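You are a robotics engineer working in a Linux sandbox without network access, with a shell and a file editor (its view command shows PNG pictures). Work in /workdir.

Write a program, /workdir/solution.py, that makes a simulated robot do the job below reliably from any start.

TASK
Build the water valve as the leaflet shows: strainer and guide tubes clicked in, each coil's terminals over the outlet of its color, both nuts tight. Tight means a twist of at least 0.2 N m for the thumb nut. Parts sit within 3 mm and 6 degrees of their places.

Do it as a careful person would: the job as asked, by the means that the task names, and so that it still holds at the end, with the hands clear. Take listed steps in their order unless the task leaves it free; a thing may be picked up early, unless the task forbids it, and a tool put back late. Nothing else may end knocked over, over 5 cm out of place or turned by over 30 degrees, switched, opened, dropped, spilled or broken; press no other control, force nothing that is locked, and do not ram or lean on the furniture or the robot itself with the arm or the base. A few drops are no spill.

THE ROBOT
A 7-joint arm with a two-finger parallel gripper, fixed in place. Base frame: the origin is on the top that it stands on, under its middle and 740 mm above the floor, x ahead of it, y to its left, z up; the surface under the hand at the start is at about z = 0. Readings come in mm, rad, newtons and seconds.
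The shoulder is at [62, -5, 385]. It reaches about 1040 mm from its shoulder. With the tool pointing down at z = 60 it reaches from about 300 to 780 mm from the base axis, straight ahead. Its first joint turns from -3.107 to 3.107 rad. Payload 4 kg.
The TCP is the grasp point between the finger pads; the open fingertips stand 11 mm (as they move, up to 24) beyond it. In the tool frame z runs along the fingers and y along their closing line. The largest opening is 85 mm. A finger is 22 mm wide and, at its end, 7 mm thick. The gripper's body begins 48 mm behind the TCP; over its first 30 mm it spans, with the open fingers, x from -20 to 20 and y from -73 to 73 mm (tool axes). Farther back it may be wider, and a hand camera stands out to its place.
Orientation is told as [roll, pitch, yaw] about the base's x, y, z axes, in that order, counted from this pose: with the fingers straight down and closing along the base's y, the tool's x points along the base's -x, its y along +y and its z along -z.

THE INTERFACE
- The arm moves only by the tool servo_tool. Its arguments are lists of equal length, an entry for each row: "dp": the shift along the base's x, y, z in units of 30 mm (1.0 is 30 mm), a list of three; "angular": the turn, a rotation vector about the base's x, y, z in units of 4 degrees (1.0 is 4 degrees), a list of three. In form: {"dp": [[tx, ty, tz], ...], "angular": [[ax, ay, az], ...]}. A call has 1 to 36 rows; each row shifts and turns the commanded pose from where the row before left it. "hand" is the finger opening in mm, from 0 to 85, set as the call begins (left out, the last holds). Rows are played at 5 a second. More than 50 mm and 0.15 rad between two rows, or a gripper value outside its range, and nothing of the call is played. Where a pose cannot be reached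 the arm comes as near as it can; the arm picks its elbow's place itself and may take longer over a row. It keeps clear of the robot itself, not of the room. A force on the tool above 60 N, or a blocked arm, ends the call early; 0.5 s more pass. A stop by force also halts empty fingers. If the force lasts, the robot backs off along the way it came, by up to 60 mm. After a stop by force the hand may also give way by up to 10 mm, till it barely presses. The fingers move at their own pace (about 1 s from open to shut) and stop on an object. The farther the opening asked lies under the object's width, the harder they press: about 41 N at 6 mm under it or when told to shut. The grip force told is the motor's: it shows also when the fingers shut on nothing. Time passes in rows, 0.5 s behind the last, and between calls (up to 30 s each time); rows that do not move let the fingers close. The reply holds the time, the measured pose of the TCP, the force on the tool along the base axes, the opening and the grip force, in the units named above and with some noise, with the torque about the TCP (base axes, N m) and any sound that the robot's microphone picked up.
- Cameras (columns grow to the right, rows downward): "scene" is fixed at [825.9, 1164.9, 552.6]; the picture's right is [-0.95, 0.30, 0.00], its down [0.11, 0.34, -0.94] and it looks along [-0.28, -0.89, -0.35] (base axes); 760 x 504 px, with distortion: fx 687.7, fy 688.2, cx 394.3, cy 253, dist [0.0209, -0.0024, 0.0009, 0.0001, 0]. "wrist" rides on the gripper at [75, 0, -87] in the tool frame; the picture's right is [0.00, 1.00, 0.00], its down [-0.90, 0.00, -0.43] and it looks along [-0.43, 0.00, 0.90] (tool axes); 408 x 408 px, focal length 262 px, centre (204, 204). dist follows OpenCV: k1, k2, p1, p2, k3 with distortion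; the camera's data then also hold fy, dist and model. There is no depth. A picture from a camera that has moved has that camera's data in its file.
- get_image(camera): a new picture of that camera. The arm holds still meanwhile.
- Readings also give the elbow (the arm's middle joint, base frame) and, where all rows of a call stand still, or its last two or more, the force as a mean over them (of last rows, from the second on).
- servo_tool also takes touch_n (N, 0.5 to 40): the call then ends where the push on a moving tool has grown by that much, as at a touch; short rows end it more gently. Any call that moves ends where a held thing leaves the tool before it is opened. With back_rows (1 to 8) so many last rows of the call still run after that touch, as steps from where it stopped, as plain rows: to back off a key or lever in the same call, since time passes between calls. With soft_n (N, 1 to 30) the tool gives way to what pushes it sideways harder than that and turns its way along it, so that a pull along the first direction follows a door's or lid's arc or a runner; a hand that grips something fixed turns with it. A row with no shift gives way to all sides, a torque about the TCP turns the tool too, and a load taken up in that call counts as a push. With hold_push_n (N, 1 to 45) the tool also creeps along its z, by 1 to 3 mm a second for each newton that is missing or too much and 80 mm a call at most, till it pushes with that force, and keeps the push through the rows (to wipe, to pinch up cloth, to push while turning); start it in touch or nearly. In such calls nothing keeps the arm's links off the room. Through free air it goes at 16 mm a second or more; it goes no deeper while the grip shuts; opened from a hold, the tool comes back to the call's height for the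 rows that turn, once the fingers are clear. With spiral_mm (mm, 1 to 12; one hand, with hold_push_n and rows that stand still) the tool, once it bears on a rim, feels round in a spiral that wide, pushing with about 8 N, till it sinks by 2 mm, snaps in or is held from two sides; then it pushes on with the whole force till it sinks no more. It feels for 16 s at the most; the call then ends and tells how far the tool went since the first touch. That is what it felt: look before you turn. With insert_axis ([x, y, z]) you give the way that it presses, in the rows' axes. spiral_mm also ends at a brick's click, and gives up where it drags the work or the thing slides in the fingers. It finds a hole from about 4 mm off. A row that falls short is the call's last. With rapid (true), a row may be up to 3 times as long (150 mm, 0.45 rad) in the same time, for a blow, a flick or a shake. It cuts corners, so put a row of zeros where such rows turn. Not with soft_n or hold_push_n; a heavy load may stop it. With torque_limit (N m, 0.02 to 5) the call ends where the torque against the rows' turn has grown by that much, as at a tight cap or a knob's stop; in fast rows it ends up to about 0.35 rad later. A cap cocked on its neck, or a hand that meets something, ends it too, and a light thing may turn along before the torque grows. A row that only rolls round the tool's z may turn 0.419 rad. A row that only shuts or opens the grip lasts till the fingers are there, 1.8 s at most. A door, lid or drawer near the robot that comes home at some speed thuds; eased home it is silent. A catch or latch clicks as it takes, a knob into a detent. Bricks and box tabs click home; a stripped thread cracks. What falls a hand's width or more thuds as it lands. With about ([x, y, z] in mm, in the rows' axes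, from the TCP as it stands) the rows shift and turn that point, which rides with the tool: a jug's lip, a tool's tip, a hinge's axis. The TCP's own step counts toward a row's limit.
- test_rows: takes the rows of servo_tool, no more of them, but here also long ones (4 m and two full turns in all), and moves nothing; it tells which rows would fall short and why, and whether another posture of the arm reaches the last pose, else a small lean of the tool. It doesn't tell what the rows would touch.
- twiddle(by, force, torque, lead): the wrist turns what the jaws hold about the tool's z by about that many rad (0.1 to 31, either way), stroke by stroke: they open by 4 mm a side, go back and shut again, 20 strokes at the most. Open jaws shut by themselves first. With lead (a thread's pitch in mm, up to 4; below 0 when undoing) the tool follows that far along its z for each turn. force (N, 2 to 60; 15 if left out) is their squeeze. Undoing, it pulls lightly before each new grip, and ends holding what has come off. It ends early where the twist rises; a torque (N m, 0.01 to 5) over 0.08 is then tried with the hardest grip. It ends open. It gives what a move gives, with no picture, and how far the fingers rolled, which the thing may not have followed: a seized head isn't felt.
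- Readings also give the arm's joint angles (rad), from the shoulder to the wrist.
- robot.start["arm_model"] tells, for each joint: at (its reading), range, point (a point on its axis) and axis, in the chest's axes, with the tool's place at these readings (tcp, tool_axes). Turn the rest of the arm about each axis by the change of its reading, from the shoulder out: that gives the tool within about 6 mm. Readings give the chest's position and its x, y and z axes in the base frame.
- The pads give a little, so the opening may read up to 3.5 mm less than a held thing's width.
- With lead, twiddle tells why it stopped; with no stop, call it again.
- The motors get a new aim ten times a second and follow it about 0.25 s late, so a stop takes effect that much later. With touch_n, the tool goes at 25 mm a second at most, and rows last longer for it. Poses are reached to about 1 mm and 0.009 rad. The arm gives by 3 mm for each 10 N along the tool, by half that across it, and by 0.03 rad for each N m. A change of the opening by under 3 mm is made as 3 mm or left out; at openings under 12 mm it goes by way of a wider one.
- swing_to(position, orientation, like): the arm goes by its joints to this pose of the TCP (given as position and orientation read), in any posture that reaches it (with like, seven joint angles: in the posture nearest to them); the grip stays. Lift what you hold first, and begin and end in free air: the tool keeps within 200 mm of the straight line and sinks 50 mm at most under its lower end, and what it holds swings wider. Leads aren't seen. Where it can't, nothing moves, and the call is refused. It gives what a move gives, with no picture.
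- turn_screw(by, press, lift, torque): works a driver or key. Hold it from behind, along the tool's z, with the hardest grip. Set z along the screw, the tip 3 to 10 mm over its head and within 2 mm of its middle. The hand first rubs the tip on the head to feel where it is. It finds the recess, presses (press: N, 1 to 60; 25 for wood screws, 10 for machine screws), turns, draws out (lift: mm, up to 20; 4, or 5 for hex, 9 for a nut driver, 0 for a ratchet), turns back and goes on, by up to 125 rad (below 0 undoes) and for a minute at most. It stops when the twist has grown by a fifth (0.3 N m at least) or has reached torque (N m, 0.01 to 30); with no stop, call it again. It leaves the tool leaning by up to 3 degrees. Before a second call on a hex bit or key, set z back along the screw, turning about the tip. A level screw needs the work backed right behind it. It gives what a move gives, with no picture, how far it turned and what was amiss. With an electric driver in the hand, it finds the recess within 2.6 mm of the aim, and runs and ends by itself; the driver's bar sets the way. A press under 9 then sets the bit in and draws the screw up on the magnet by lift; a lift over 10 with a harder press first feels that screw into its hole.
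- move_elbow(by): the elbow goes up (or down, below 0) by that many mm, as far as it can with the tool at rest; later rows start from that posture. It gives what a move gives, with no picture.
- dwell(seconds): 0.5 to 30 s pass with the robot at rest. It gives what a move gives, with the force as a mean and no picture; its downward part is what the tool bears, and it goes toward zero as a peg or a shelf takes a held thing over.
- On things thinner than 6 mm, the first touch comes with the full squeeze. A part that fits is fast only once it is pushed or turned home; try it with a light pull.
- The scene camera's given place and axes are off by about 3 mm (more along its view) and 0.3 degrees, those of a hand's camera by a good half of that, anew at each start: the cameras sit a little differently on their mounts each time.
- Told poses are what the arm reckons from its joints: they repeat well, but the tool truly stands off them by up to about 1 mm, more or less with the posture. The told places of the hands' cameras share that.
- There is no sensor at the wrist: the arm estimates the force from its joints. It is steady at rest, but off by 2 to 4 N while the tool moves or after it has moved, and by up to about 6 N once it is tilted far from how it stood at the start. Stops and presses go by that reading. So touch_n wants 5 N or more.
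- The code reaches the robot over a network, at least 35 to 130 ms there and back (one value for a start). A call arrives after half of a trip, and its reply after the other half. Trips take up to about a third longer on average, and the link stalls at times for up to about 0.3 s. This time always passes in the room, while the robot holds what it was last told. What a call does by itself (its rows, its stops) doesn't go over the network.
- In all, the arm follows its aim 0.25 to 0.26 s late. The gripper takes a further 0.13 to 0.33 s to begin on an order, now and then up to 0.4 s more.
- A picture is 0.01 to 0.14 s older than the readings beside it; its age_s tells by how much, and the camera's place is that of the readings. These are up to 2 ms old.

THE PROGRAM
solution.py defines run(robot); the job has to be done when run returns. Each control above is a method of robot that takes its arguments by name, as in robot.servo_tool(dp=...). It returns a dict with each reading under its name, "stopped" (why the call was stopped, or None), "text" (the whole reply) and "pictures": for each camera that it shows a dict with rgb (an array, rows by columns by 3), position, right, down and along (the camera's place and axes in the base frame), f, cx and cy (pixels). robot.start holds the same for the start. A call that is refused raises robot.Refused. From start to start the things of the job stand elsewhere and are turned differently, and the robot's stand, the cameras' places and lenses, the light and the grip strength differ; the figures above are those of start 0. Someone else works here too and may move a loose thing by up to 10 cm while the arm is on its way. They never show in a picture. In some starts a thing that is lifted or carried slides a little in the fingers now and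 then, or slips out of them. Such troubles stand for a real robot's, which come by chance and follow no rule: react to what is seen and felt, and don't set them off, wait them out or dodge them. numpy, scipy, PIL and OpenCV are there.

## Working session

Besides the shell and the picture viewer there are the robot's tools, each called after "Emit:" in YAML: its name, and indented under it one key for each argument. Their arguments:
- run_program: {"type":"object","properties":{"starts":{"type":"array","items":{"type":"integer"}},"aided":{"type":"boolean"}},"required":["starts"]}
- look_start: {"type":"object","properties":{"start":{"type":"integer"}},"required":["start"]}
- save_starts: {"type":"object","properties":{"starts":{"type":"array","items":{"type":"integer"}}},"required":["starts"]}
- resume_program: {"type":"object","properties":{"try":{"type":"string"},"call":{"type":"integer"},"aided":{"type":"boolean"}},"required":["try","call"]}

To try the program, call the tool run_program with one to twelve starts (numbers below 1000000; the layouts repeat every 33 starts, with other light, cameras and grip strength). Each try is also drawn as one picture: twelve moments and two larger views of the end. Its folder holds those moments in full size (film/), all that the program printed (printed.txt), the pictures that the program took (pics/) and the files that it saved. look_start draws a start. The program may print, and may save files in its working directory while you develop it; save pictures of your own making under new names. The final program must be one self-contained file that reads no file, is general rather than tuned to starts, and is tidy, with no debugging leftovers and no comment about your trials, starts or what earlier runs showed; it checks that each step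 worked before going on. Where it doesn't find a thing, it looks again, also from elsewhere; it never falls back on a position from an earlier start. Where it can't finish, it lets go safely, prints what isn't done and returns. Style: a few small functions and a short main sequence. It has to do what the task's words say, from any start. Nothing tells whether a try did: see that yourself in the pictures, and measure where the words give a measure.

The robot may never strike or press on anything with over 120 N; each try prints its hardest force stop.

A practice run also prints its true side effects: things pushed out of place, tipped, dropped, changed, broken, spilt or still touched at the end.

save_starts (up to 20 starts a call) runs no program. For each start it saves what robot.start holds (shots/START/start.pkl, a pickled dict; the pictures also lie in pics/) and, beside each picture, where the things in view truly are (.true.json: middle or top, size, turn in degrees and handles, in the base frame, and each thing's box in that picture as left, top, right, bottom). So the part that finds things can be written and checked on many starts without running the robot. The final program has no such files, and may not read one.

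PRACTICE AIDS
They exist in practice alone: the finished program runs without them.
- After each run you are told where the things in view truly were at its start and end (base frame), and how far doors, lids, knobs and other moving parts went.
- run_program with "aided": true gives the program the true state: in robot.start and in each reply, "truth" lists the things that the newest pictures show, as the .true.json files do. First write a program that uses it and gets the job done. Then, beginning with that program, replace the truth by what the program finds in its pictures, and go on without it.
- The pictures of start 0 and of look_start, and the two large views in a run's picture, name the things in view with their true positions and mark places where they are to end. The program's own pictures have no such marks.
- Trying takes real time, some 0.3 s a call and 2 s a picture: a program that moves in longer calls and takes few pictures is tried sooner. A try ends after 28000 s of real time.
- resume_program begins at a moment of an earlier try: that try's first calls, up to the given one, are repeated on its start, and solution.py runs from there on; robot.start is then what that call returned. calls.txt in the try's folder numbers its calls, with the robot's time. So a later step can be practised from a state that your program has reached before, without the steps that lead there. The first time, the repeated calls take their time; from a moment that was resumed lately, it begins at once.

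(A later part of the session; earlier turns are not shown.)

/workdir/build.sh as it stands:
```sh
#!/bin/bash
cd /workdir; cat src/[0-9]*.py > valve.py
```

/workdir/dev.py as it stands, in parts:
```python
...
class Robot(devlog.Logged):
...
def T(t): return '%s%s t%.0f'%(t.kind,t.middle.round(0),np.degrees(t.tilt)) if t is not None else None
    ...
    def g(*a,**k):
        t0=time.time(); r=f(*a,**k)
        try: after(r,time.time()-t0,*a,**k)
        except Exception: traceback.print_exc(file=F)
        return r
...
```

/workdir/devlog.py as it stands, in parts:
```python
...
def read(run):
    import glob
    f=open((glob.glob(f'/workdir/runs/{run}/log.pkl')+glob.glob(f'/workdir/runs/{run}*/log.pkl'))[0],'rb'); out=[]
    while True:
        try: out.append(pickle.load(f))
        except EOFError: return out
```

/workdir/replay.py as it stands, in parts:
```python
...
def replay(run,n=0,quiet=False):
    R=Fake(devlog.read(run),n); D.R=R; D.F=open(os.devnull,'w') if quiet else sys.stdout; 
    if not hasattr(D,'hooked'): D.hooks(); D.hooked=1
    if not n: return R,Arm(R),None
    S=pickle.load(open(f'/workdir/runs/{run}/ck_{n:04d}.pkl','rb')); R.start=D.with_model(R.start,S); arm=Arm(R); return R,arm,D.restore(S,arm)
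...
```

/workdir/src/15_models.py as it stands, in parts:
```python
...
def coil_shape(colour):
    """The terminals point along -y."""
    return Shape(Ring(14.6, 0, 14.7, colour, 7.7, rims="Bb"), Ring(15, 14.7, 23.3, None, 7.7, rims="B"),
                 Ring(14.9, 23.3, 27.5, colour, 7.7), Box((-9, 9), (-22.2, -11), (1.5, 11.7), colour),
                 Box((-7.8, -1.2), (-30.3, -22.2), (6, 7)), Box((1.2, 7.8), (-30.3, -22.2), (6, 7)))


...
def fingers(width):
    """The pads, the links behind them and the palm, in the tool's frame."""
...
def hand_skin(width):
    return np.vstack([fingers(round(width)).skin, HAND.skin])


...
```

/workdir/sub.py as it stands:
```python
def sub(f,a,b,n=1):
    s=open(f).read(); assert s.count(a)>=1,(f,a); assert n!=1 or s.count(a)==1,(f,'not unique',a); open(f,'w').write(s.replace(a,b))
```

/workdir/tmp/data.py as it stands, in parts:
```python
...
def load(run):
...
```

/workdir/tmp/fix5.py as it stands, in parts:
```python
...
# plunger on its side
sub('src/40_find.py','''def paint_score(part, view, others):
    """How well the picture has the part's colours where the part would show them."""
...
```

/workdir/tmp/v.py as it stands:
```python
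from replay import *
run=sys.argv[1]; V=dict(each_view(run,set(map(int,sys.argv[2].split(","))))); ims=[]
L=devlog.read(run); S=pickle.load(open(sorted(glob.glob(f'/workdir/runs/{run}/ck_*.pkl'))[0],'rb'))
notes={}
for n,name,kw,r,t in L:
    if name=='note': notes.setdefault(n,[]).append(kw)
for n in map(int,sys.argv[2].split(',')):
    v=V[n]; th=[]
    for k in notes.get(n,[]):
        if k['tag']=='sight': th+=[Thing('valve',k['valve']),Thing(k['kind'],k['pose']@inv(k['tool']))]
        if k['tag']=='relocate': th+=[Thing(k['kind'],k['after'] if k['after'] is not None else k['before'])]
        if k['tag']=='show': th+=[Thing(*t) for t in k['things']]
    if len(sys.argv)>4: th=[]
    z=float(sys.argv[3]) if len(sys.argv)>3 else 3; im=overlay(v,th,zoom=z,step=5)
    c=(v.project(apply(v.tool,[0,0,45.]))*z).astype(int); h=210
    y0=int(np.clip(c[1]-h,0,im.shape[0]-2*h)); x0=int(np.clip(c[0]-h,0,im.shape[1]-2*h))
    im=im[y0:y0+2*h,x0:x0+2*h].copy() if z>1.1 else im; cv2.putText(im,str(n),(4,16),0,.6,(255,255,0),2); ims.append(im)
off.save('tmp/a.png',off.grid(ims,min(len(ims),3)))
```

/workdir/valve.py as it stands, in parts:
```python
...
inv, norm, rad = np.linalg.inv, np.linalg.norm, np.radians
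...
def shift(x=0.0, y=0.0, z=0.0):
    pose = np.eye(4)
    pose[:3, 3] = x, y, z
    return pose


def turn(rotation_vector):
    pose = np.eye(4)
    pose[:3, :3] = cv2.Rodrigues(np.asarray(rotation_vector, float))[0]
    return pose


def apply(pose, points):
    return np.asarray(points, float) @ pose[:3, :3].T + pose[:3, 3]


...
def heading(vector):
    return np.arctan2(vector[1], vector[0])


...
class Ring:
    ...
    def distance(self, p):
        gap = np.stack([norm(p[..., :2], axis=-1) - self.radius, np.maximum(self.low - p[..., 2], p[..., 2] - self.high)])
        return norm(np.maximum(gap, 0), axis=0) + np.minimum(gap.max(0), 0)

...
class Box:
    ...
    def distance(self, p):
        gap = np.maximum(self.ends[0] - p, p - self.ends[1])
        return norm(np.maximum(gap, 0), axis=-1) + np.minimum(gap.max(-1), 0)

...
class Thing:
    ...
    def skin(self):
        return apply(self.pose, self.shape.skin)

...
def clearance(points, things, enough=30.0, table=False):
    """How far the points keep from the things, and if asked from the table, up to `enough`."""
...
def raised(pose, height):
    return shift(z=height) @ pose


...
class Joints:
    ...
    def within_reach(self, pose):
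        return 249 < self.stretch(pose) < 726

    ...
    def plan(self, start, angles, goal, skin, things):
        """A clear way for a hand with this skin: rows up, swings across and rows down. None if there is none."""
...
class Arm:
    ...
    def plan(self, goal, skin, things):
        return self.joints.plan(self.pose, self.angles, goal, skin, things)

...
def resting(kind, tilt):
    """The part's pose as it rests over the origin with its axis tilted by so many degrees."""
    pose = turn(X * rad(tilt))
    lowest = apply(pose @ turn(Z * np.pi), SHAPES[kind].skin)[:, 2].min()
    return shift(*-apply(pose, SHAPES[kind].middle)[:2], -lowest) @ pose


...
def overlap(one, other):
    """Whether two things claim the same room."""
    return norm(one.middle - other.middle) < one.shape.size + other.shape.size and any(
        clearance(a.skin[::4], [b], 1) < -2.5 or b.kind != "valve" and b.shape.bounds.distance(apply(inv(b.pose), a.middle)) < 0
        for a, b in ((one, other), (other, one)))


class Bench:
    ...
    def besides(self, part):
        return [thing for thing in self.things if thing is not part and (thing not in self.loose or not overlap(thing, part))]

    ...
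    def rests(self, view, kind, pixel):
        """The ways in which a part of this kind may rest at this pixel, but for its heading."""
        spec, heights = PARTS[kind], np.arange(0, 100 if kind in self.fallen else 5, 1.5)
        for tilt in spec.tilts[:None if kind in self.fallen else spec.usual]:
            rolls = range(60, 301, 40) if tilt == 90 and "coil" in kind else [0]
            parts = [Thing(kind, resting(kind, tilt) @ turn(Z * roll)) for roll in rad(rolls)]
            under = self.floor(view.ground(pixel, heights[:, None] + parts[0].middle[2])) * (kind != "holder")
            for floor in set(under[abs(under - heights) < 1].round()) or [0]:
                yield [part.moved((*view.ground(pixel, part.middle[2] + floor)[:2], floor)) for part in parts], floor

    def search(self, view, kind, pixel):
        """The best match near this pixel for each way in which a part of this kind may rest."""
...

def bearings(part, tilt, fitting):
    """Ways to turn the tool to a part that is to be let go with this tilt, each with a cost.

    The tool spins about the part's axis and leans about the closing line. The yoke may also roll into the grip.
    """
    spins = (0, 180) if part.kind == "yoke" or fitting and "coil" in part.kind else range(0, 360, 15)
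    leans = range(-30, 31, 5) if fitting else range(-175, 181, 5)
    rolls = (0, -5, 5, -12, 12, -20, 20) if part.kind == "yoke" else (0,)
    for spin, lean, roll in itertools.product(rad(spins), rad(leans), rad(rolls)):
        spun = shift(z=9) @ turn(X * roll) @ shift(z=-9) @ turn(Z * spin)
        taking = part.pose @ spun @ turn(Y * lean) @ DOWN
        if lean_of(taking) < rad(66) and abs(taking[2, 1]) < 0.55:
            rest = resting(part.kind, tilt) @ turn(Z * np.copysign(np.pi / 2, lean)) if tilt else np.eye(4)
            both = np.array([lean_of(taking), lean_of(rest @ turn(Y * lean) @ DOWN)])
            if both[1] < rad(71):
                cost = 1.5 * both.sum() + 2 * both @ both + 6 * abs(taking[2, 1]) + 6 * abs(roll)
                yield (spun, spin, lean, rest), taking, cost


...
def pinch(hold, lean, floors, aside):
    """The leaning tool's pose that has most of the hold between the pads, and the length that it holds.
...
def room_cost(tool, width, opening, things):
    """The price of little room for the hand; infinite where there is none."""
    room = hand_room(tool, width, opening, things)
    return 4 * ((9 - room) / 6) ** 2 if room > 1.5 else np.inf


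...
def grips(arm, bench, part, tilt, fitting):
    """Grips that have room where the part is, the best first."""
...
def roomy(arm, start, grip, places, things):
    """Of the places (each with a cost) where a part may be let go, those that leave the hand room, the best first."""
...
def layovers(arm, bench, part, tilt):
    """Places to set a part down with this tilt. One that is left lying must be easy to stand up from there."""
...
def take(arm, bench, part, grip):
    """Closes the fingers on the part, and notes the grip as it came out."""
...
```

```bash
cd /workdir && export PYTHONPATH=$PYTHONPATH:tmp && cat > tmp/d1.py <<'E'
from replay import *
import re
for run in [os.path.basename(r) for r in sorted(glob.glob('runs/02[2356]_start*'))]:
    txt=open(f'runs/{run}/dev.txt').read()
    if not re.search(r'relocate diaphragm\[.* 38\.\].* t1\d\n',txt): continue
    L=devlog.read(run); S=pickle.load(open(sorted(glob.glob(f'runs/{run}/ck_*.pkl'))[0],'rb')); V=S['valve']
    hist=collections.defaultdict(list)
    for n,name,kw,r,t in L:
        if name=='get_image':
            for th in r.get('truth',[]):
                if th['name'] in('diaphragm','valve plunger','guide tube') and 'centre' in th:
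                    p=apply(inv(V),th['centre'])
                    if abs(p[1])<4 and 35<p[2]<60 and abs(abs(p[0])%46-23)>19:
                        e=(th['name'][-7:][:4],th.get('tilt'),round(p[2]))
                        h=hist[round(p[0]/46)]
                        if not any(x[1:]==e for x in h[-3:]): h.append((n,*e))
    print(run)
    for k,h in hist.items():
        if any(x[1]=='aphr' and x[2]>5 for x in h): print('  seat',k,h)
E
timeout 550 python tmp/d1.py
```

```text
023_start72
  seat 0 [(78, 'aphr', 0, 57), (83, 'aphr', 10, 39), (131, 'aphr', 0, 38), (131, 'plun', 0, 54)]
023_start86
  seat -1 [(57, 'aphr', 1, 57), (62, 'aphr', 10, 39), (139, 'plun', 0, 54), (139, 'aphr', 0, 38), (235, 'plun', 1, 54), (235, 'de t', 0, 58), (369, 'plun', 0, 54), (369, 'aphr', 0, 38)]
025_start80
  seat -1 [(58, 'aphr', 0, 56), (63, 'aphr', 10, 39), (110, 'aphr', 0, 38), (110, 'plun', 0, 54), (226, 'de t', 0, 58)]
025_start82
  seat -1 [(67, 'aphr', 1, 56), (72, 'aphr', 10, 39), (129, 'aphr', 0, 38), (176, 'plun', 0, 54), (296, 'de t', 0, 58)]
025_start84
  seat -1 [(61, 'aphr', 1, 56), (66, 'aphr', 11, 39), (115, 'aphr', 0, 38), (115, 'plun', 0, 54), (181, 'de t', 0, 58)]
026_start204
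  seat -1 [(62, 'aphr', 0, 54), (120, 'aphr', 2, 56), (125, 'aphr', 11, 39)]
026_start213
  seat 0 [(75, 'aphr', 0, 56), (80, 'aphr', 10, 39), (187, 'aphr', 0, 38), (187, 'plun', 0, 54), (272, 'plun', 1, 54), (272, 'de t', 0, 58), (277, 'aphr', 0, 38)]
```

```bash
cd /workdir && python - <<'E'
import glob,re,numpy as np
rows=[]
for f in sorted(glob.glob('runs/02[2356]_start*/dev.txt')):
    L=open(f).read().split('\n'); 
    for i,l in enumerate(L):
        if 'sight diaphragm' in l:
            nxt=[x for x in L[i+1:i+8]]
            low=[x for x in nxt if 'lowered' in x]; rel=[x for x in nxt if 'relocate diaphragm' in x and '38.]' in x]
            if low and rel:
                z=np.array(re.search(r'lowered \[(.*?)\]',low[0])[1].split(),float); t=int(rel[0].split('t')[-1])
                rows.append((t,z,any('spiral [' in x for x in nxt),f[5:-8],l.split('moved')[1],rel[0].split('->')[1]))
for r in rows:
    if r[0]>3 or r[1][2]>1.2 or r[2]: print(*r)
print(len(rows),np.percentile([r[1][2] for r in rows if r[0]<3],[0,10,50,90,100]))
E
```

```text
10 [-0.5  0.1  0.7] False 023_start72  [0.  0.1 0. ] [ 0.   0.1 -0. ] w 11.2 score 0.19 | true [ 1. -1.  1.] t0  [-0.4  0.2  0. ] [0. 0. 0.] t0 score 0.41 | true [ 1. -0.  1.] t10
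10 [ 1.5 -0.6  0.5] False 023_start86  [ 0.   0.2 -0. ] [ 0.  0. -0.] w 11.2 score 0.18 | true [-1.  0.  0.] t1  [ 1.  -0.1  0. ] [0. 0. 0.] t0 score 0.51 | true [-2. -0.  1.] t10
10 [-0.3  0.6  0.8] False 025_start80  [-0.   0.1  0. ] [-0.  -0.1  0. ] w 10.4 score 0.19 | true [ 1. -1. -0.] t0  [-0.6  0.5  0.7] [-4. -3. -0.] t5 score 0.48 | true [ 1. -0.  1.] t10
10 [-1.1 -0.7  1. ] False 025_start82  [-0.  -0.1  0. ] [-0.   0.1  0. ] w 9.4 score 0.15 | true [0. 0. 1.] t1  [-1.   0.1  0.8] [ 2. -7.  0.] t7 score 0.49 | true [0. 0. 0.] t10
11 [-1.  -1.   0.9] False 025_start84  [0.  0.2 0. ] [-0.   0.1  0. ] w 10.8 score 0.31 | true [ 1.  1. -0.] t1  [-1.4 -0.8  0.5] [-1. -9. -0.] t9 score 0.50 | true [0. 1. 1.] t11
11 [ 1.2 -0.4  2. ] False 026_start204  [-0.  -0.1 -0. ] [0.  0.1 0. ] w 10.8 score 0.02 | true [ 1.  1. -0.] t2  [ 1.  -0.9  0.8] [6. 1. 0.] t6 score 0.64 | true [-1.  0.  0.] t11
0 [ 0.5 -0.3  3. ] True 026_start204  [ 0.  -0.1  0. ] [-0.  -0.1  0. ] w 7.9 score 0.09 | true [ 1. -1.  0.] t3  [-0.5 -1.1  0. ] [0. 0. 0.] t0 score 0.71 | true [1. 1. 0.] t0
0 [0.2 1.5 3.8] True 026_start210  [-0.   0.2  0. ] [-0.  0. -0.] w 8.5 score 0.26 | true [ 0.  1. -0.] t0  [-0.4  0.3  0. ] [0. 0. 0.] t0 score 0.56 | true [-1.  0.  0.] t0
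10 [-1.  -0.5  0.7] False 026_start213  [-0.   0.3 -0. ] [ 0.   0.1 -0. ] w 10.6 score 0.35 | true [ 1.  0. -1.] t0  [-0.4 -0.5  0. ] [0. 0. 0.] t0 score 0.43 | true [-0.  1.  1.] t10
132 [-2.2 -1.1 -0.6  0.6  3.8]
```

```bash
cd /workdir && export PYTHONPATH=$PYTHONPATH:tmp && ls runs/026_start207/ck_02[89]* runs/026_start207/ck_03[0-5]*; awk '$1=="[330",$1=="[400"' runs/026_start207/dev.txt | grep -v touch_n | cut -c1-180 | head -30;  grep -A24 "coil slipped" runs/026_start206/dev.txt | grep -v "touch_n" | cut -c1-180 | head -30; python tmp/v.py 026_start207 291,306,330 2; cat tmp/sv.py
```

```text
runs/026_start207/ck_0287.pkl
runs/026_start207/ck_0311.pkl
runs/026_start207/ck_0344.pkl
[330 625s] relocate^ green coil[266. -80.  15.] t90 -> [0.1 0.6 0.6] [-3.  1. -1.] t91 score 0.63 | true [-2. -4. -2.] t90
[330 625s] plan green coil[266. -79.  16.] t91 e0.60 tilt0 1s None
[330 625s] plan green coil[266. -79.  16.] t91 e0.60 tilt90 1s lean 15/10 w30/48 tcp[14.  4. 28.]
[334 634s] relocate green coil[266. -79.  16.] t91 -> [ 0.5 -0.8 -2.1] [1. 0. 0.] t90 score 0.59 | true [-2. -3.  1.] t90
[338 642s] took green coil w 29.6 f 30.0 off [ 0.1  0.6 -1.9]
[338 642s] carry glide 27 rows top 120
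[340 648s] sight green coil moved [-0.3  0.1  0. ] [0.8 3.  0.2] w 29.6 score 0.76 | true [ 3. -1.  2.] t88
[347 656s] relocate^ green coil[443. 293.  15.] t90 -> [ 2.1 -0.9 -1.9] [-1. -1. -0.] t89 score 0.67 | true [4. 1. 1.] t90
[347 656s] plan green coil[445. 292.  13.] t89 e0.60 tilt0 1s lean 39/50 w30/48 tcp[12.  3. 39.]
[352 666s] relocate green coil[445. 292.  13.] t89 -> [0.1 3.  0.7] [1. 1. 0.] t90 score 0.68 | true [ 4. -2.  0.] t90
[355 673s] took green coil w 28.8 f 24.5 off [-0.2 -0.4  0.4]
[355 673s] carry glide 22 rows top 87
[357 679s] sight green coil moved [-0.  -0.1  0.1] [ 0.4  0.6 -0.4] w 28.8 score 0.67 | true [2. 3. 2.] t0
[364 687s] relocate^ green coil[443. 293.  14.] t0 -> [-1.3  0.8 -0. ] [ 0.  0. -1.] t0 score 0.81 | true [3. 2. 0.] t0
[364 687s] plan green coil[442. 294.  14.] t0 e0.60 fit 1s lean 0/0 w30/48 tcp[ 0.  0. 38.]
[368 695s] relocate green coil[442. 294.  14.] t0 -> [ 0.2  0.4 -0.1] [ 0.  0. -0.] t0 score 0.69 | true [3. 1. 0.] t0
[371 702s] took green coil w 30.1 f 30.1 off [-0.4  0.4  0.4]
[371 702s] carry swings 1 top 200
[375 713s] sight green coil moved [-0.  -0.5  0.1] [-0.1  0.1  0.6] w 30.1 score 0.70 | true [-1.  3.  1.] t0
[377 717s] lowered [-0.2  0.2  0.3] [-0.3 -0.3  0.1] F [1.1, 1.6, 1.8] w 30.1 30.1
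[380 719s] relocate green coil[314.  39.  62.] t0 -> [ 0.3  0.4 -0.1] [0. 0. 1.] t0 score 0.51 | true [-2.  2.  0.] t0
[380 719s] === STEP brown coil (46.0, 0, 48.3)
[385 730s] relocate^ brown coil[219. 139.  14.] t0 -> [-0.3  0.1  0. ] [ 0.  0. 54.] t0 score 0.56 | true [-3.  1.  0.] t0
[385 730s] plan brown coil[219. 139.  14.] t0 e0.60 fit 0s lean 10/10 w30/48 tcp[-3.  0. 40.]
[389 741s] relocate brown coil[219. 139.  14.] t0 -> [-0.3 -0.2 -0.1] [ 0.  0. -0.] t0 score 0.63 | true [-3.  2.  0.] t0
[392 746s] took brown coil w 30.1 f 30.5 off [ 0.1 -0.4  0.7]
[392 746s] carry glide 11 rows top 136
[394 749s] sight brown coil moved [-0.7 -0.4  1.8] [ 0.1 -0.3  1.1] w 30.1 score 0.59 | true [-1.  3.  1.] t1
[396 752s] lowered [-0.  -0.4 -1.9] [-0.1 -0.1 -0. ] F [1.0, 0.6, 0.4] w 30.1 29.9
[399 754s] relocate brown coil[281.   7.  62.] t0 -> [ 0.6 -0.1 -0.2] [0. 0. 1.] t0 score 0.57 | true [-2.  2.  0.] t0
[314 555s] PRINT the brown coil slipped out of the fingers
[317 557s] surveyed 4s missing {} ['brown coil[ 240. -184.   14.] t180 e0.35']
[320 564s] relocate^ brown coil[ 240. -184.   14.] t180 -> [ 0.2 -0.2  0.6] [ 1.  1. 21.] t179 score 0.52 | true [-1.  1. -0.] t0
[320 564s] plan brown coil[ 240. -184.   14.] t179 e0.60 tilt0 0s None
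[320 564s] plan brown coil[ 240. -184.   14.] t179 e0.60 tilt90 1s None
[320 564s] drag brown coil[ 240. -184.   14.] t179 valve frame [309.   6.  14.] 0s (array([-42.,  42.,   0.]), 0)
[324 572s] relocate brown coil[ 240. -184.   14.] t179 -> [-0.1  0.5 -0.6] [-37. 175.   1.] t0 score 0.55 | true [-1.  1.  0.] t0
[328 578s] relocate^ brown coil[ 240. -184.   14.] t0 -> [-0.1 -0.4  0. ] [ 0.  0. 87.] t0 score 0.60 | true [-1.  1.  0.] t0
[328 578s] plan brown coil[ 240. -184.   14.] t0 e0.60 fit 0s lean 0/0 w30/48 tcp[ 0.  0. 38.]
[332 586s] relocate brown coil[ 240. -184.   14.] t0 -> [-0.1  0.1 -0. ] [0. 0. 0.] t0 score 0.64 | true [-1.  1.  0.] t0
[335 593s] took brown coil w 30.0 f 44.3 off [-0.6 -1.2 -0. ]
[335 593s] carry glide 17 rows top 149
[337 598s] sight brown coil moved [-0.   0.1  0.2] [0.1 0.1 0.4] w 30.0 score 0.61 | true [-2.  2.  0.] t0
[339 601s] lowered [-0.2  0.3  0.4] [-0.3 -0.1 -0.2] F [2.1, 1.0, 6.5] w 30.0 43.7
[342 604s] relocate brown coil[422.   6.  62.] t0 -> [-0.1  0.6 -0.1] [0. 0. 0.] t0 score 0.55 | true [-1.  2.  0.] t0
[342 604s] === STEP yoke (0, 0, 77)
[343 607s] plan yoke[ 268. -379.    7.] t0 e0.38 fit 1s lean 0/0 w29/47 tcp[ 0.  0. 28.]
[347 616s] relocate yoke[ 268. -379.    7.] t0 -> [ 0.5  0.4 -0.1] [ 0.  0. -0.] t0 score 0.70 | true [ 1. -0.  0.] t0
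[350 622s] took yoke w 30.0 f 54.6 off [ 0.5  0.1 -0.5]
[350 622s] carry glide 26 rows top 178
[352 628s] sight yoke moved [-0.  -0.8 -0.4] [-0.2 -1.2 -0.2] w 30.0 score 0.53 | true [ 1.  0. -1.] t0
[354 631s] lowered [-0.2 -0.2  0. ] [-0.2  0.1  0.2] F [0.7, 0.4, 7.2] w 30.0 54.8
[357 634s] relocate yoke[455.  39.  84.] t0 -> [-0.7 -0.4 -0.1] [ 0.  0. -0.] t0 score 0.42 | true [1. 0. 0.] t0
[357 634s] === STEP nut (-84.0, 0, 79.5)
[358 636s] plan nut[549. -58.   9.] t0 e0.60 fit 1s lean 0/0 w24/42 tcp[ 0.  0. 28.]
# offline: feed the survey pictures of a run to a fresh bench, compare with truth
from replay import *
import time
def truthcmp(b,truth):
    out=[]; used=set()
    for t in truth.values():
        kind=next((k for k in PARTS if k.split()[-1] in t['name'] and (k[-4:]!='coil' or k==t['name'])),None)
        if kind is None or 'centre' not in t: continue
        c=[p for p in b.loose if p.kind==kind and norm(p.middle-t['centre'])<12]
        if not c: out.append('MISS %s %s'%(t['name'],apply(inv(b.valve.pose),t['centre']).round(0)))
        else:
            used.add(c[0])
            if c[0].evidence<.06: out.append('weak %s %.2f'%(t['name'],c[0].evidence))
            if norm(c[0].middle-t['centre'])>4.5 and kind!='holder': out.append('off %s %s'%(t['name'],(c[0].middle-t['centre']).round(0)))
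    out+=['GHOST %s e%.2f %s'%(p.kind,p.evidence,apply(inv(b.valve.pose),p.middle).round(0)) for p in b.loose if p not in used and p.kind!='holder']
    return out
if __name__=='__main__':
  for run in sys.argv[1:]:
    ck=sorted(glob.glob(f'runs/{run}/ck_*'))[0]; n=int(ck[-8:-4]); S=pickle.load(open(ck,'rb'))
    b=Bench(Thing('valve',S['valve']),Thing('leaflet',S['leaflet'])); truth={}; t0=time.time(); k=0
    for m,v in each_view(run,range(1,n+1)):
        b.take_in(v); k+=1
        for t in v.truth: truth[t['name'],tuple(np.round(np.array(t.get('centre',[0,0,0]))/3))]=t
    print(run,k,'views %.0fs'%(time.time()-t0),'unseen %.1f'%b.unseen.sum(),truthcmp(b,truth),flush=True)
```

```bash
cd /workdir && export PYTHONPATH=$PYTHONPATH:tmp && cat > tmp/c2.py <<'E'
from replay import *
import time
run='026_start207'; L=devlog.read(run)
R,arm,b=replay(run,311,True)
P=[(n,k['after']) for n,name,k,r,t in L if name=='note' and k['tag']=='relocate' and k['kind']=='green coil' and 288<n<335]
part=[p for p in b.loose if p.kind=='green coil'][0]
for n,pose in P:
    part.pose=pose; t0=time.time()
    e=Rotation.from_matrix(pose[:3,:3]); 
    print(n,'axis',pose[:3,2].round(2).tolist(),'terminals',(-pose[:3,1]).round(2).tolist(),'low',part.skin[:,2].min().round(1))
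    for tilt in (0,90):
        B=list(bearings(part,tilt,False)); G=list(itertools.islice(grips(arm,b,part,tilt,False),200))
        pl=list(layovers(arm,b,part,tilt))
        ok=[g for g in G[:60] if next(roomy(arm,part.pose@g.take,g,pl,b.besides(part)),None) is not None]
        looks=[arm.plan(part.pose@g.take@shift(z=-BACK),hand_skin(g.opening),b.things) is not None for g in ok[:25]]
        print('   tilt',tilt,'bearings',len(B),'grips',len(G),'places',len(pl),'roomy',len(ok),'looks',sum(looks))
E
timeout 550 python tmp/c2.py
```

```text
291 axis [-0.82, 0.57, -0.04] terminals [-0.5, -0.74, -0.46] low -4.1
   tilt 0 bearings 86 grips 0 places 96 roomy 0 looks 0
   tilt 90 bearings 254 grips 0 places 23 roomy 0 looks 0
295 axis [-0.8, 0.6, -0.08] terminals [-0.5, -0.73, -0.46] low -6.1
   tilt 0 bearings 84 grips 0 places 96 roomy 0 looks 0
   tilt 90 bearings 258 grips 0 places 23 roomy 0 looks 0
306 axis [-0.79, 0.62, 0.02] terminals [-0.6, -0.77, 0.24] low 0.4
   tilt 0 bearings 96 grips 0 places 96 roomy 0 looks 0
   tilt 90 bearings 256 grips 8 places 23 roomy 8 looks 7
310 axis [-0.79, 0.61, -0.04] terminals [-0.59, -0.74, 0.32] low -1.7
   tilt 0 bearings 72 grips 0 places 96 roomy 0 looks 0
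   tilt 90 bearings 208 grips 0 places 23 roomy 0 looks 0
315 axis [-0.79, 0.62, -0.02] terminals [-0.58, -0.73, 0.36] low -0.5
   tilt 0 bearings 72 grips 0 places 96 roomy 0 looks 0
   tilt 90 bearings 206 grips 0 places 23 roomy 0 looks 0
319 axis [-0.78, 0.62, -0.02] terminals [-0.59, -0.73, 0.35] low -1.2
   tilt 0 bearings 72 grips 0 places 96 roomy 0 looks 0
   tilt 90 bearings 206 grips 0 places 23 roomy 0 looks 0
330 axis [-0.8, 0.6, -0.02] terminals [-0.52, -0.72, -0.46] low -5.1
   tilt 0 bearings 88 grips 0 places 96 roomy 0 looks 0
   tilt 90 bearings 254 grips 4 places 23 roomy 4 looks 4
334 axis [-0.8, 0.59, -0.0] terminals [-0.52, -0.71, -0.47] low -7.6
   tilt 0 bearings 94 grips 0 places 96 roomy 0 looks 0
   tilt 90 bearings 258 grips 4 places 23 roomy 4 looks 4
```

View /workdir/tmp/a.png

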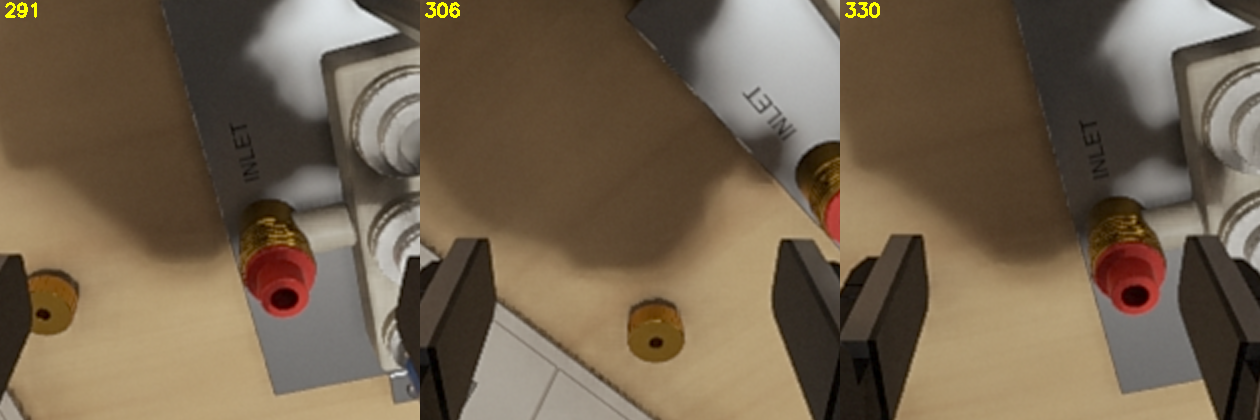

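```bash
cd /workdir && export PYTHONPATH=$PYTHONPATH:tmp && cat > tmp/c3.py <<'E'
from replay import *
run='026_start207'
R,arm,b=replay(run,311,True)
part=[p for p in b.loose if p.kind=='green coil'][0]
def why(part,tilt):
    others, on_floor = b.besides(part), raised(part.pose, -part.skin[:, 2].min()); C=collections.Counter()
    for (spun, spin, lean, rest),taking,cost in bearings(part,tilt,False):
        for hold in HOLDS[part.kind]:
            floors = tuple(tuple(pose[2].round(2)) for pose in (on_floor @ spun, rest))
            wanted=min(9, 0.8 * (hold.high - max(hold.low, hold.above)))
            tool, held = pinch(hold, lean, floors, 0); taking = part.pose @ spun @ tool
            grip = Grip(spun @ tool, turn(Z * spin) @ tool, rest @ turn(-Z * spin * bool(tilt)), hold.width, hold.width + 18)
            if held<.5*wanted: w='held'
            elif not all(arm.joints.within_reach(taking @ shift(z=-z)) for z in (0, BACK)): w='reach'
            elif part.shape.gap(apply(grip.take, fingers(round(hold.width) + 3).skin)) < 0.2: w='self'
            elif apply(grip.rest, part.shape.skin)[:, 2].min() < -0.6: w='rest'
            elif room_cost(taking, hold.width, hold.width + 8, others)==np.inf: w='room'
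            else: w='ok'
            C[hold.above,w]+=1
    return sorted(C.items())
for roll in (76,100,260,284):
    yaw=heading(np.array([-.79,.61]))+np.pi/2
    part.pose=shift(263,-79)@turn(Z*yaw)@resting(part.kind,90)@turn(Z*rad(roll))
    print(roll,part.pose[:3,2].round(2).tolist(),(-part.pose[:3,1]).round(2).tolist(),part.skin[:,2].min().round(1))
    for tilt in (0,90): print('  ',tilt,why(part,tilt))
print([D.T(t) for t in b.loose])
E
timeout 550 python tmp/c3.py
```

```text
76 [-0.79, 0.61, 0.0] [-0.59, -0.77, -0.24] -0.0
   0 [((-99, 'held'), 52), ((-99, 'reach'), 41), ((-99, 'self'), 1), ((15, 'held'), 69), ((15, 'reach'), 22), ((15, 'room'), 3)]
   90 [((-99, 'held'), 94), ((-99, 'reach'), 78), ((-99, 'rest'), 8), ((-99, 'self'), 78), ((15, 'held'), 184), ((15, 'ok'), 4), ((15, 'reach'), 61), ((15, 'rest'), 7), ((15, 'room'), 2)]
100 [-0.79, 0.61, 0.0] [-0.6, -0.78, 0.17] -0.0
   0 [((-99, 'held'), 32), ((-99, 'reach'), 42), ((-99, 'self'), 2), ((15, 'held'), 47), ((15, 'reach'), 27), ((15, 'room'), 2)]
   90 [((-99, 'held'), 40), ((-99, 'reach'), 79), ((-99, 'self'), 89), ((15, 'held'), 130), ((15, 'ok'), 4), ((15, 'reach'), 62), ((15, 'room'), 12)]
260 [-0.79, 0.61, 0.0] [0.6, 0.78, 0.17] -0.0
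   0 [((-99, 'held'), 32), ((-99, 'reach'), 41), ((-99, 'self'), 3), ((15, 'held'), 47), ((15, 'reach'), 27), ((15, 'room'), 2)]
   90 [((-99, 'held'), 40), ((-99, 'reach'), 84), ((-99, 'self'), 84), ((15, 'held'), 130), ((15, 'ok'), 2), ((15, 'reach'), 68), ((15, 'room'), 8)]
284 [-0.79, 0.61, 0.0] [0.59, 0.77, -0.24] 0.0
   0 [((-99, 'held'), 52), ((-99, 'reach'), 40), ((-99, 'self'), 2), ((15, 'held'), 69), ((15, 'reach'), 23), ((15, 'room'), 2)]
   90 [((-99, 'held'), 94), ((-99, 'reach'), 76), ((-99, 'rest'), 4), ((-99, 'self'), 84), ((15, 'held'), 184), ((15, 'ok'), 2), ((15, 'reach'), 62), ((15, 'room'), 10)]
['holder[534. 200.   8.] t0', 'yoke[  55. -254.    7.] t0', 'brown coil[219. 139.  14.] t0', 'green coil[263. -79.  15.] t90', 'nut[429. -64.   9.] t0', 'nut[150. -98.   9.] t0']
```

```bash
cd /workdir && export PYTHONPATH=$PYTHONPATH:tmp && RUNS="026_start203 026_start204 026_start205 026_start206 026_start207 026_start210 026_start211 026_start213 026_start214 025_start98 025_start89 025_start91" && cp valve.py old/valve_026.py && (timeout 280 python tmp/sv.py $RUNS > tmp/sv_old.txt 2>&1 &) ; sleep 5; python - <<'E'
from sub import sub
sub('src/40_find.py','''    """Whether two things claim the same room."""
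    return norm(one.middle - other.middle) < one.shape.size + other.shape.size and any(
        clearance(a.skin[::4], [b], 1) < -2.5 or b.kind != "valve" and b.shape.bounds.distance(apply(inv(b.pose), a.middle)) < 0
        for a, b in ((one, other), (other, one)))
''','''    """Whether two things claim the same room. A doubtful one must also keep out of a larger loose one's bounds."""
    small, large = sorted((one, other), key=lambda thing: thing.shape.size)
    if norm(small.middle - large.middle) > small.shape.size + large.shape.size:
        return False
    doubtful = small.kind == large.kind or small.evidence < 0.25 and large.evidence > 0
    return (doubtful and large.shape.bounds.distance(apply(inv(large.pose), small.middle)) < 0
            or min(clearance(small.skin[::4], [large], 1), clearance(large.skin[::4], [small], 1)) < -2.5)
''')
sub('src/40_find.py','rolls = range(60, 301, 40) if','rolls = np.linspace(76, 284, 7) if')
E
./build.sh; timeout 400 python tmp/sv.py $RUNS > tmp/sv_new.txt 2>&1; cat tmp/sv_old.txt; echo; cat tmp/sv_new.txt
```

```text
026_start203 11 views 21s unseen 47.9 ['off blue coil [-3. -4. -0.]']
026_start204 11 views 37s unseen 44.7 []
026_start205 13 views 23s unseen 34.9 ['off green coil [-4. -3. -0.]', 'off brown coil [-2. -4. -0.]']
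026_start206 12 views 25s unseen 42.2 []
026_start207 10 views 24s unseen 66.8 []
026_start210 11 views 31s unseen 49.4 ['off brown coil [ 5.  1. -0.]', 'off guide tube [ 4. -4.  1.]']
026_start211 12 views 27s unseen 42.2 []
026_start213 11 views 26s unseen 48.3 []
026_start214 10 views 23s unseen 60.7 ['off green coil [ 5.  1. -0.]']
025_start98 11 views 29s unseen 56.5 []

026_start203 11 views 21s unseen 47.9 ['off blue coil [-3. -4. -0.]']
026_start204 11 views 37s unseen 44.7 []
026_start205 13 views 23s unseen 34.9 ['off green coil [-4. -3. -0.]', 'off brown coil [-2. -4. -0.]']
026_start206 12 views 25s unseen 42.2 []
026_start207 10 views 24s unseen 66.8 []
026_start210 11 views 31s unseen 49.4 ['off brown coil [ 5.  1. -0.]', 'off guide tube [ 4. -4.  1.]']
026_start211 12 views 28s unseen 42.2 ['GHOST plunger e0.02 [173. 191.  17.]']
026_start213 11 views 26s unseen 48.3 []
026_start214 10 views 23s unseen 60.7 ['off green coil [ 5.  1. -0.]']
025_start98 11 views 30s unseen 56.5 []
025_start89 10 views 32s unseen 56.4 ['off blue coil [-1. -5. -0.]', 'off green coil [-4. -3. -0.]']
025_start91 11 views 21s unseen 46.3 ['off brown coil [-5. -0. -0.]']
```

```bash
cd /workdir; ls; cat solution.py; cat build.sh; wc -l src/*.py; grep -n "DEV" src/*.py
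```

```text
__pycache__
build.sh
dev.py
devhooks.py
devlib.py
devlog.py
meas.py
off.py
offv.py
old
pics
replay.py
runs
shots
solution.py
src
start0
sub.py
tmp
tools_montage.py
valve.py
import sys; sys.path.insert(0,'/workdir')
import dev as D, valve as M, traceback, json
from valve import *
CHANCE=0
def run(robot):
    S=D.resumed(robot); robot=D.begin(robot,1500)
    if S: robot.start=D.with_model(robot.start,S)
    if CHANCE: D.rng=np.random.default_rng(int(robot.start['position'][0]*10)); D.drops={}; D.chance=CHANCE
    arm=Arm(robot); bench=None
    try:
        try:
            if S: bench=D.restore(S,arm)
            else:
                bench=M.set_up(arm); D.say('offset',arm.offset[:3,3],np.degrees(rotation_between(np.eye(4),arm.offset)).round(2))
                M.survey(arm,bench,lambda gain:all_found(bench,gain))
                D.say('found',[D.T(t)+' e%.2f'%t.evidence for t in bench.loose])
            M.build(arm,bench)
        except (Trouble,Hopeless) as e: print(repr(e)); D.say('END',repr(e))
        M.withdraw(arm,bench); print('left',len(open_steps(bench)) if bench else 99); D.say('DONE')
    except Exception as e:
        print(repr(e)); traceback.print_exc(file=D.F)
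#!/bin/bash
cd /workdir; cat src/[0-9]*.py > valve.py
  224 src/10_geometry.py
  111 src/15_models.py
  204 src/20_vision.py
  290 src/30_arm.py
  251 src/40_find.py
  236 src/50_grips.py
  153 src/60_survey.py
  335 src/70_work.py
   26 src/80_main.py
 1830 total
src/70_work.py:111:    DEV("lowered", arm, goal)
src/70_work.py:114:        DEV("spiral", arm, goal)
src/70_work.py:120:            DEV("pressed", arm, goal)
src/70_work.py:223:        DEV("stroke %d/%d M%s" % (reached, len(arc), arm.reading["moment"]), arm, level[reached])
src/70_work.py:254:    DEV("nut low %.2f high %.2f" % (low, high), arm)
src/70_work.py:321:        DEV(step, arm, bench)
```

```bash
cd /workdir; ls runs | tail -20
```

```text
025_start78
025_start80
025_start82
025_start84
025_start89
025_start91
025_start97
025_start98
026_start203
026_start204
026_start205
026_start206
026_start207
026_start208
026_start209
026_start210
026_start211
026_start212
026_start213
026_start214
```

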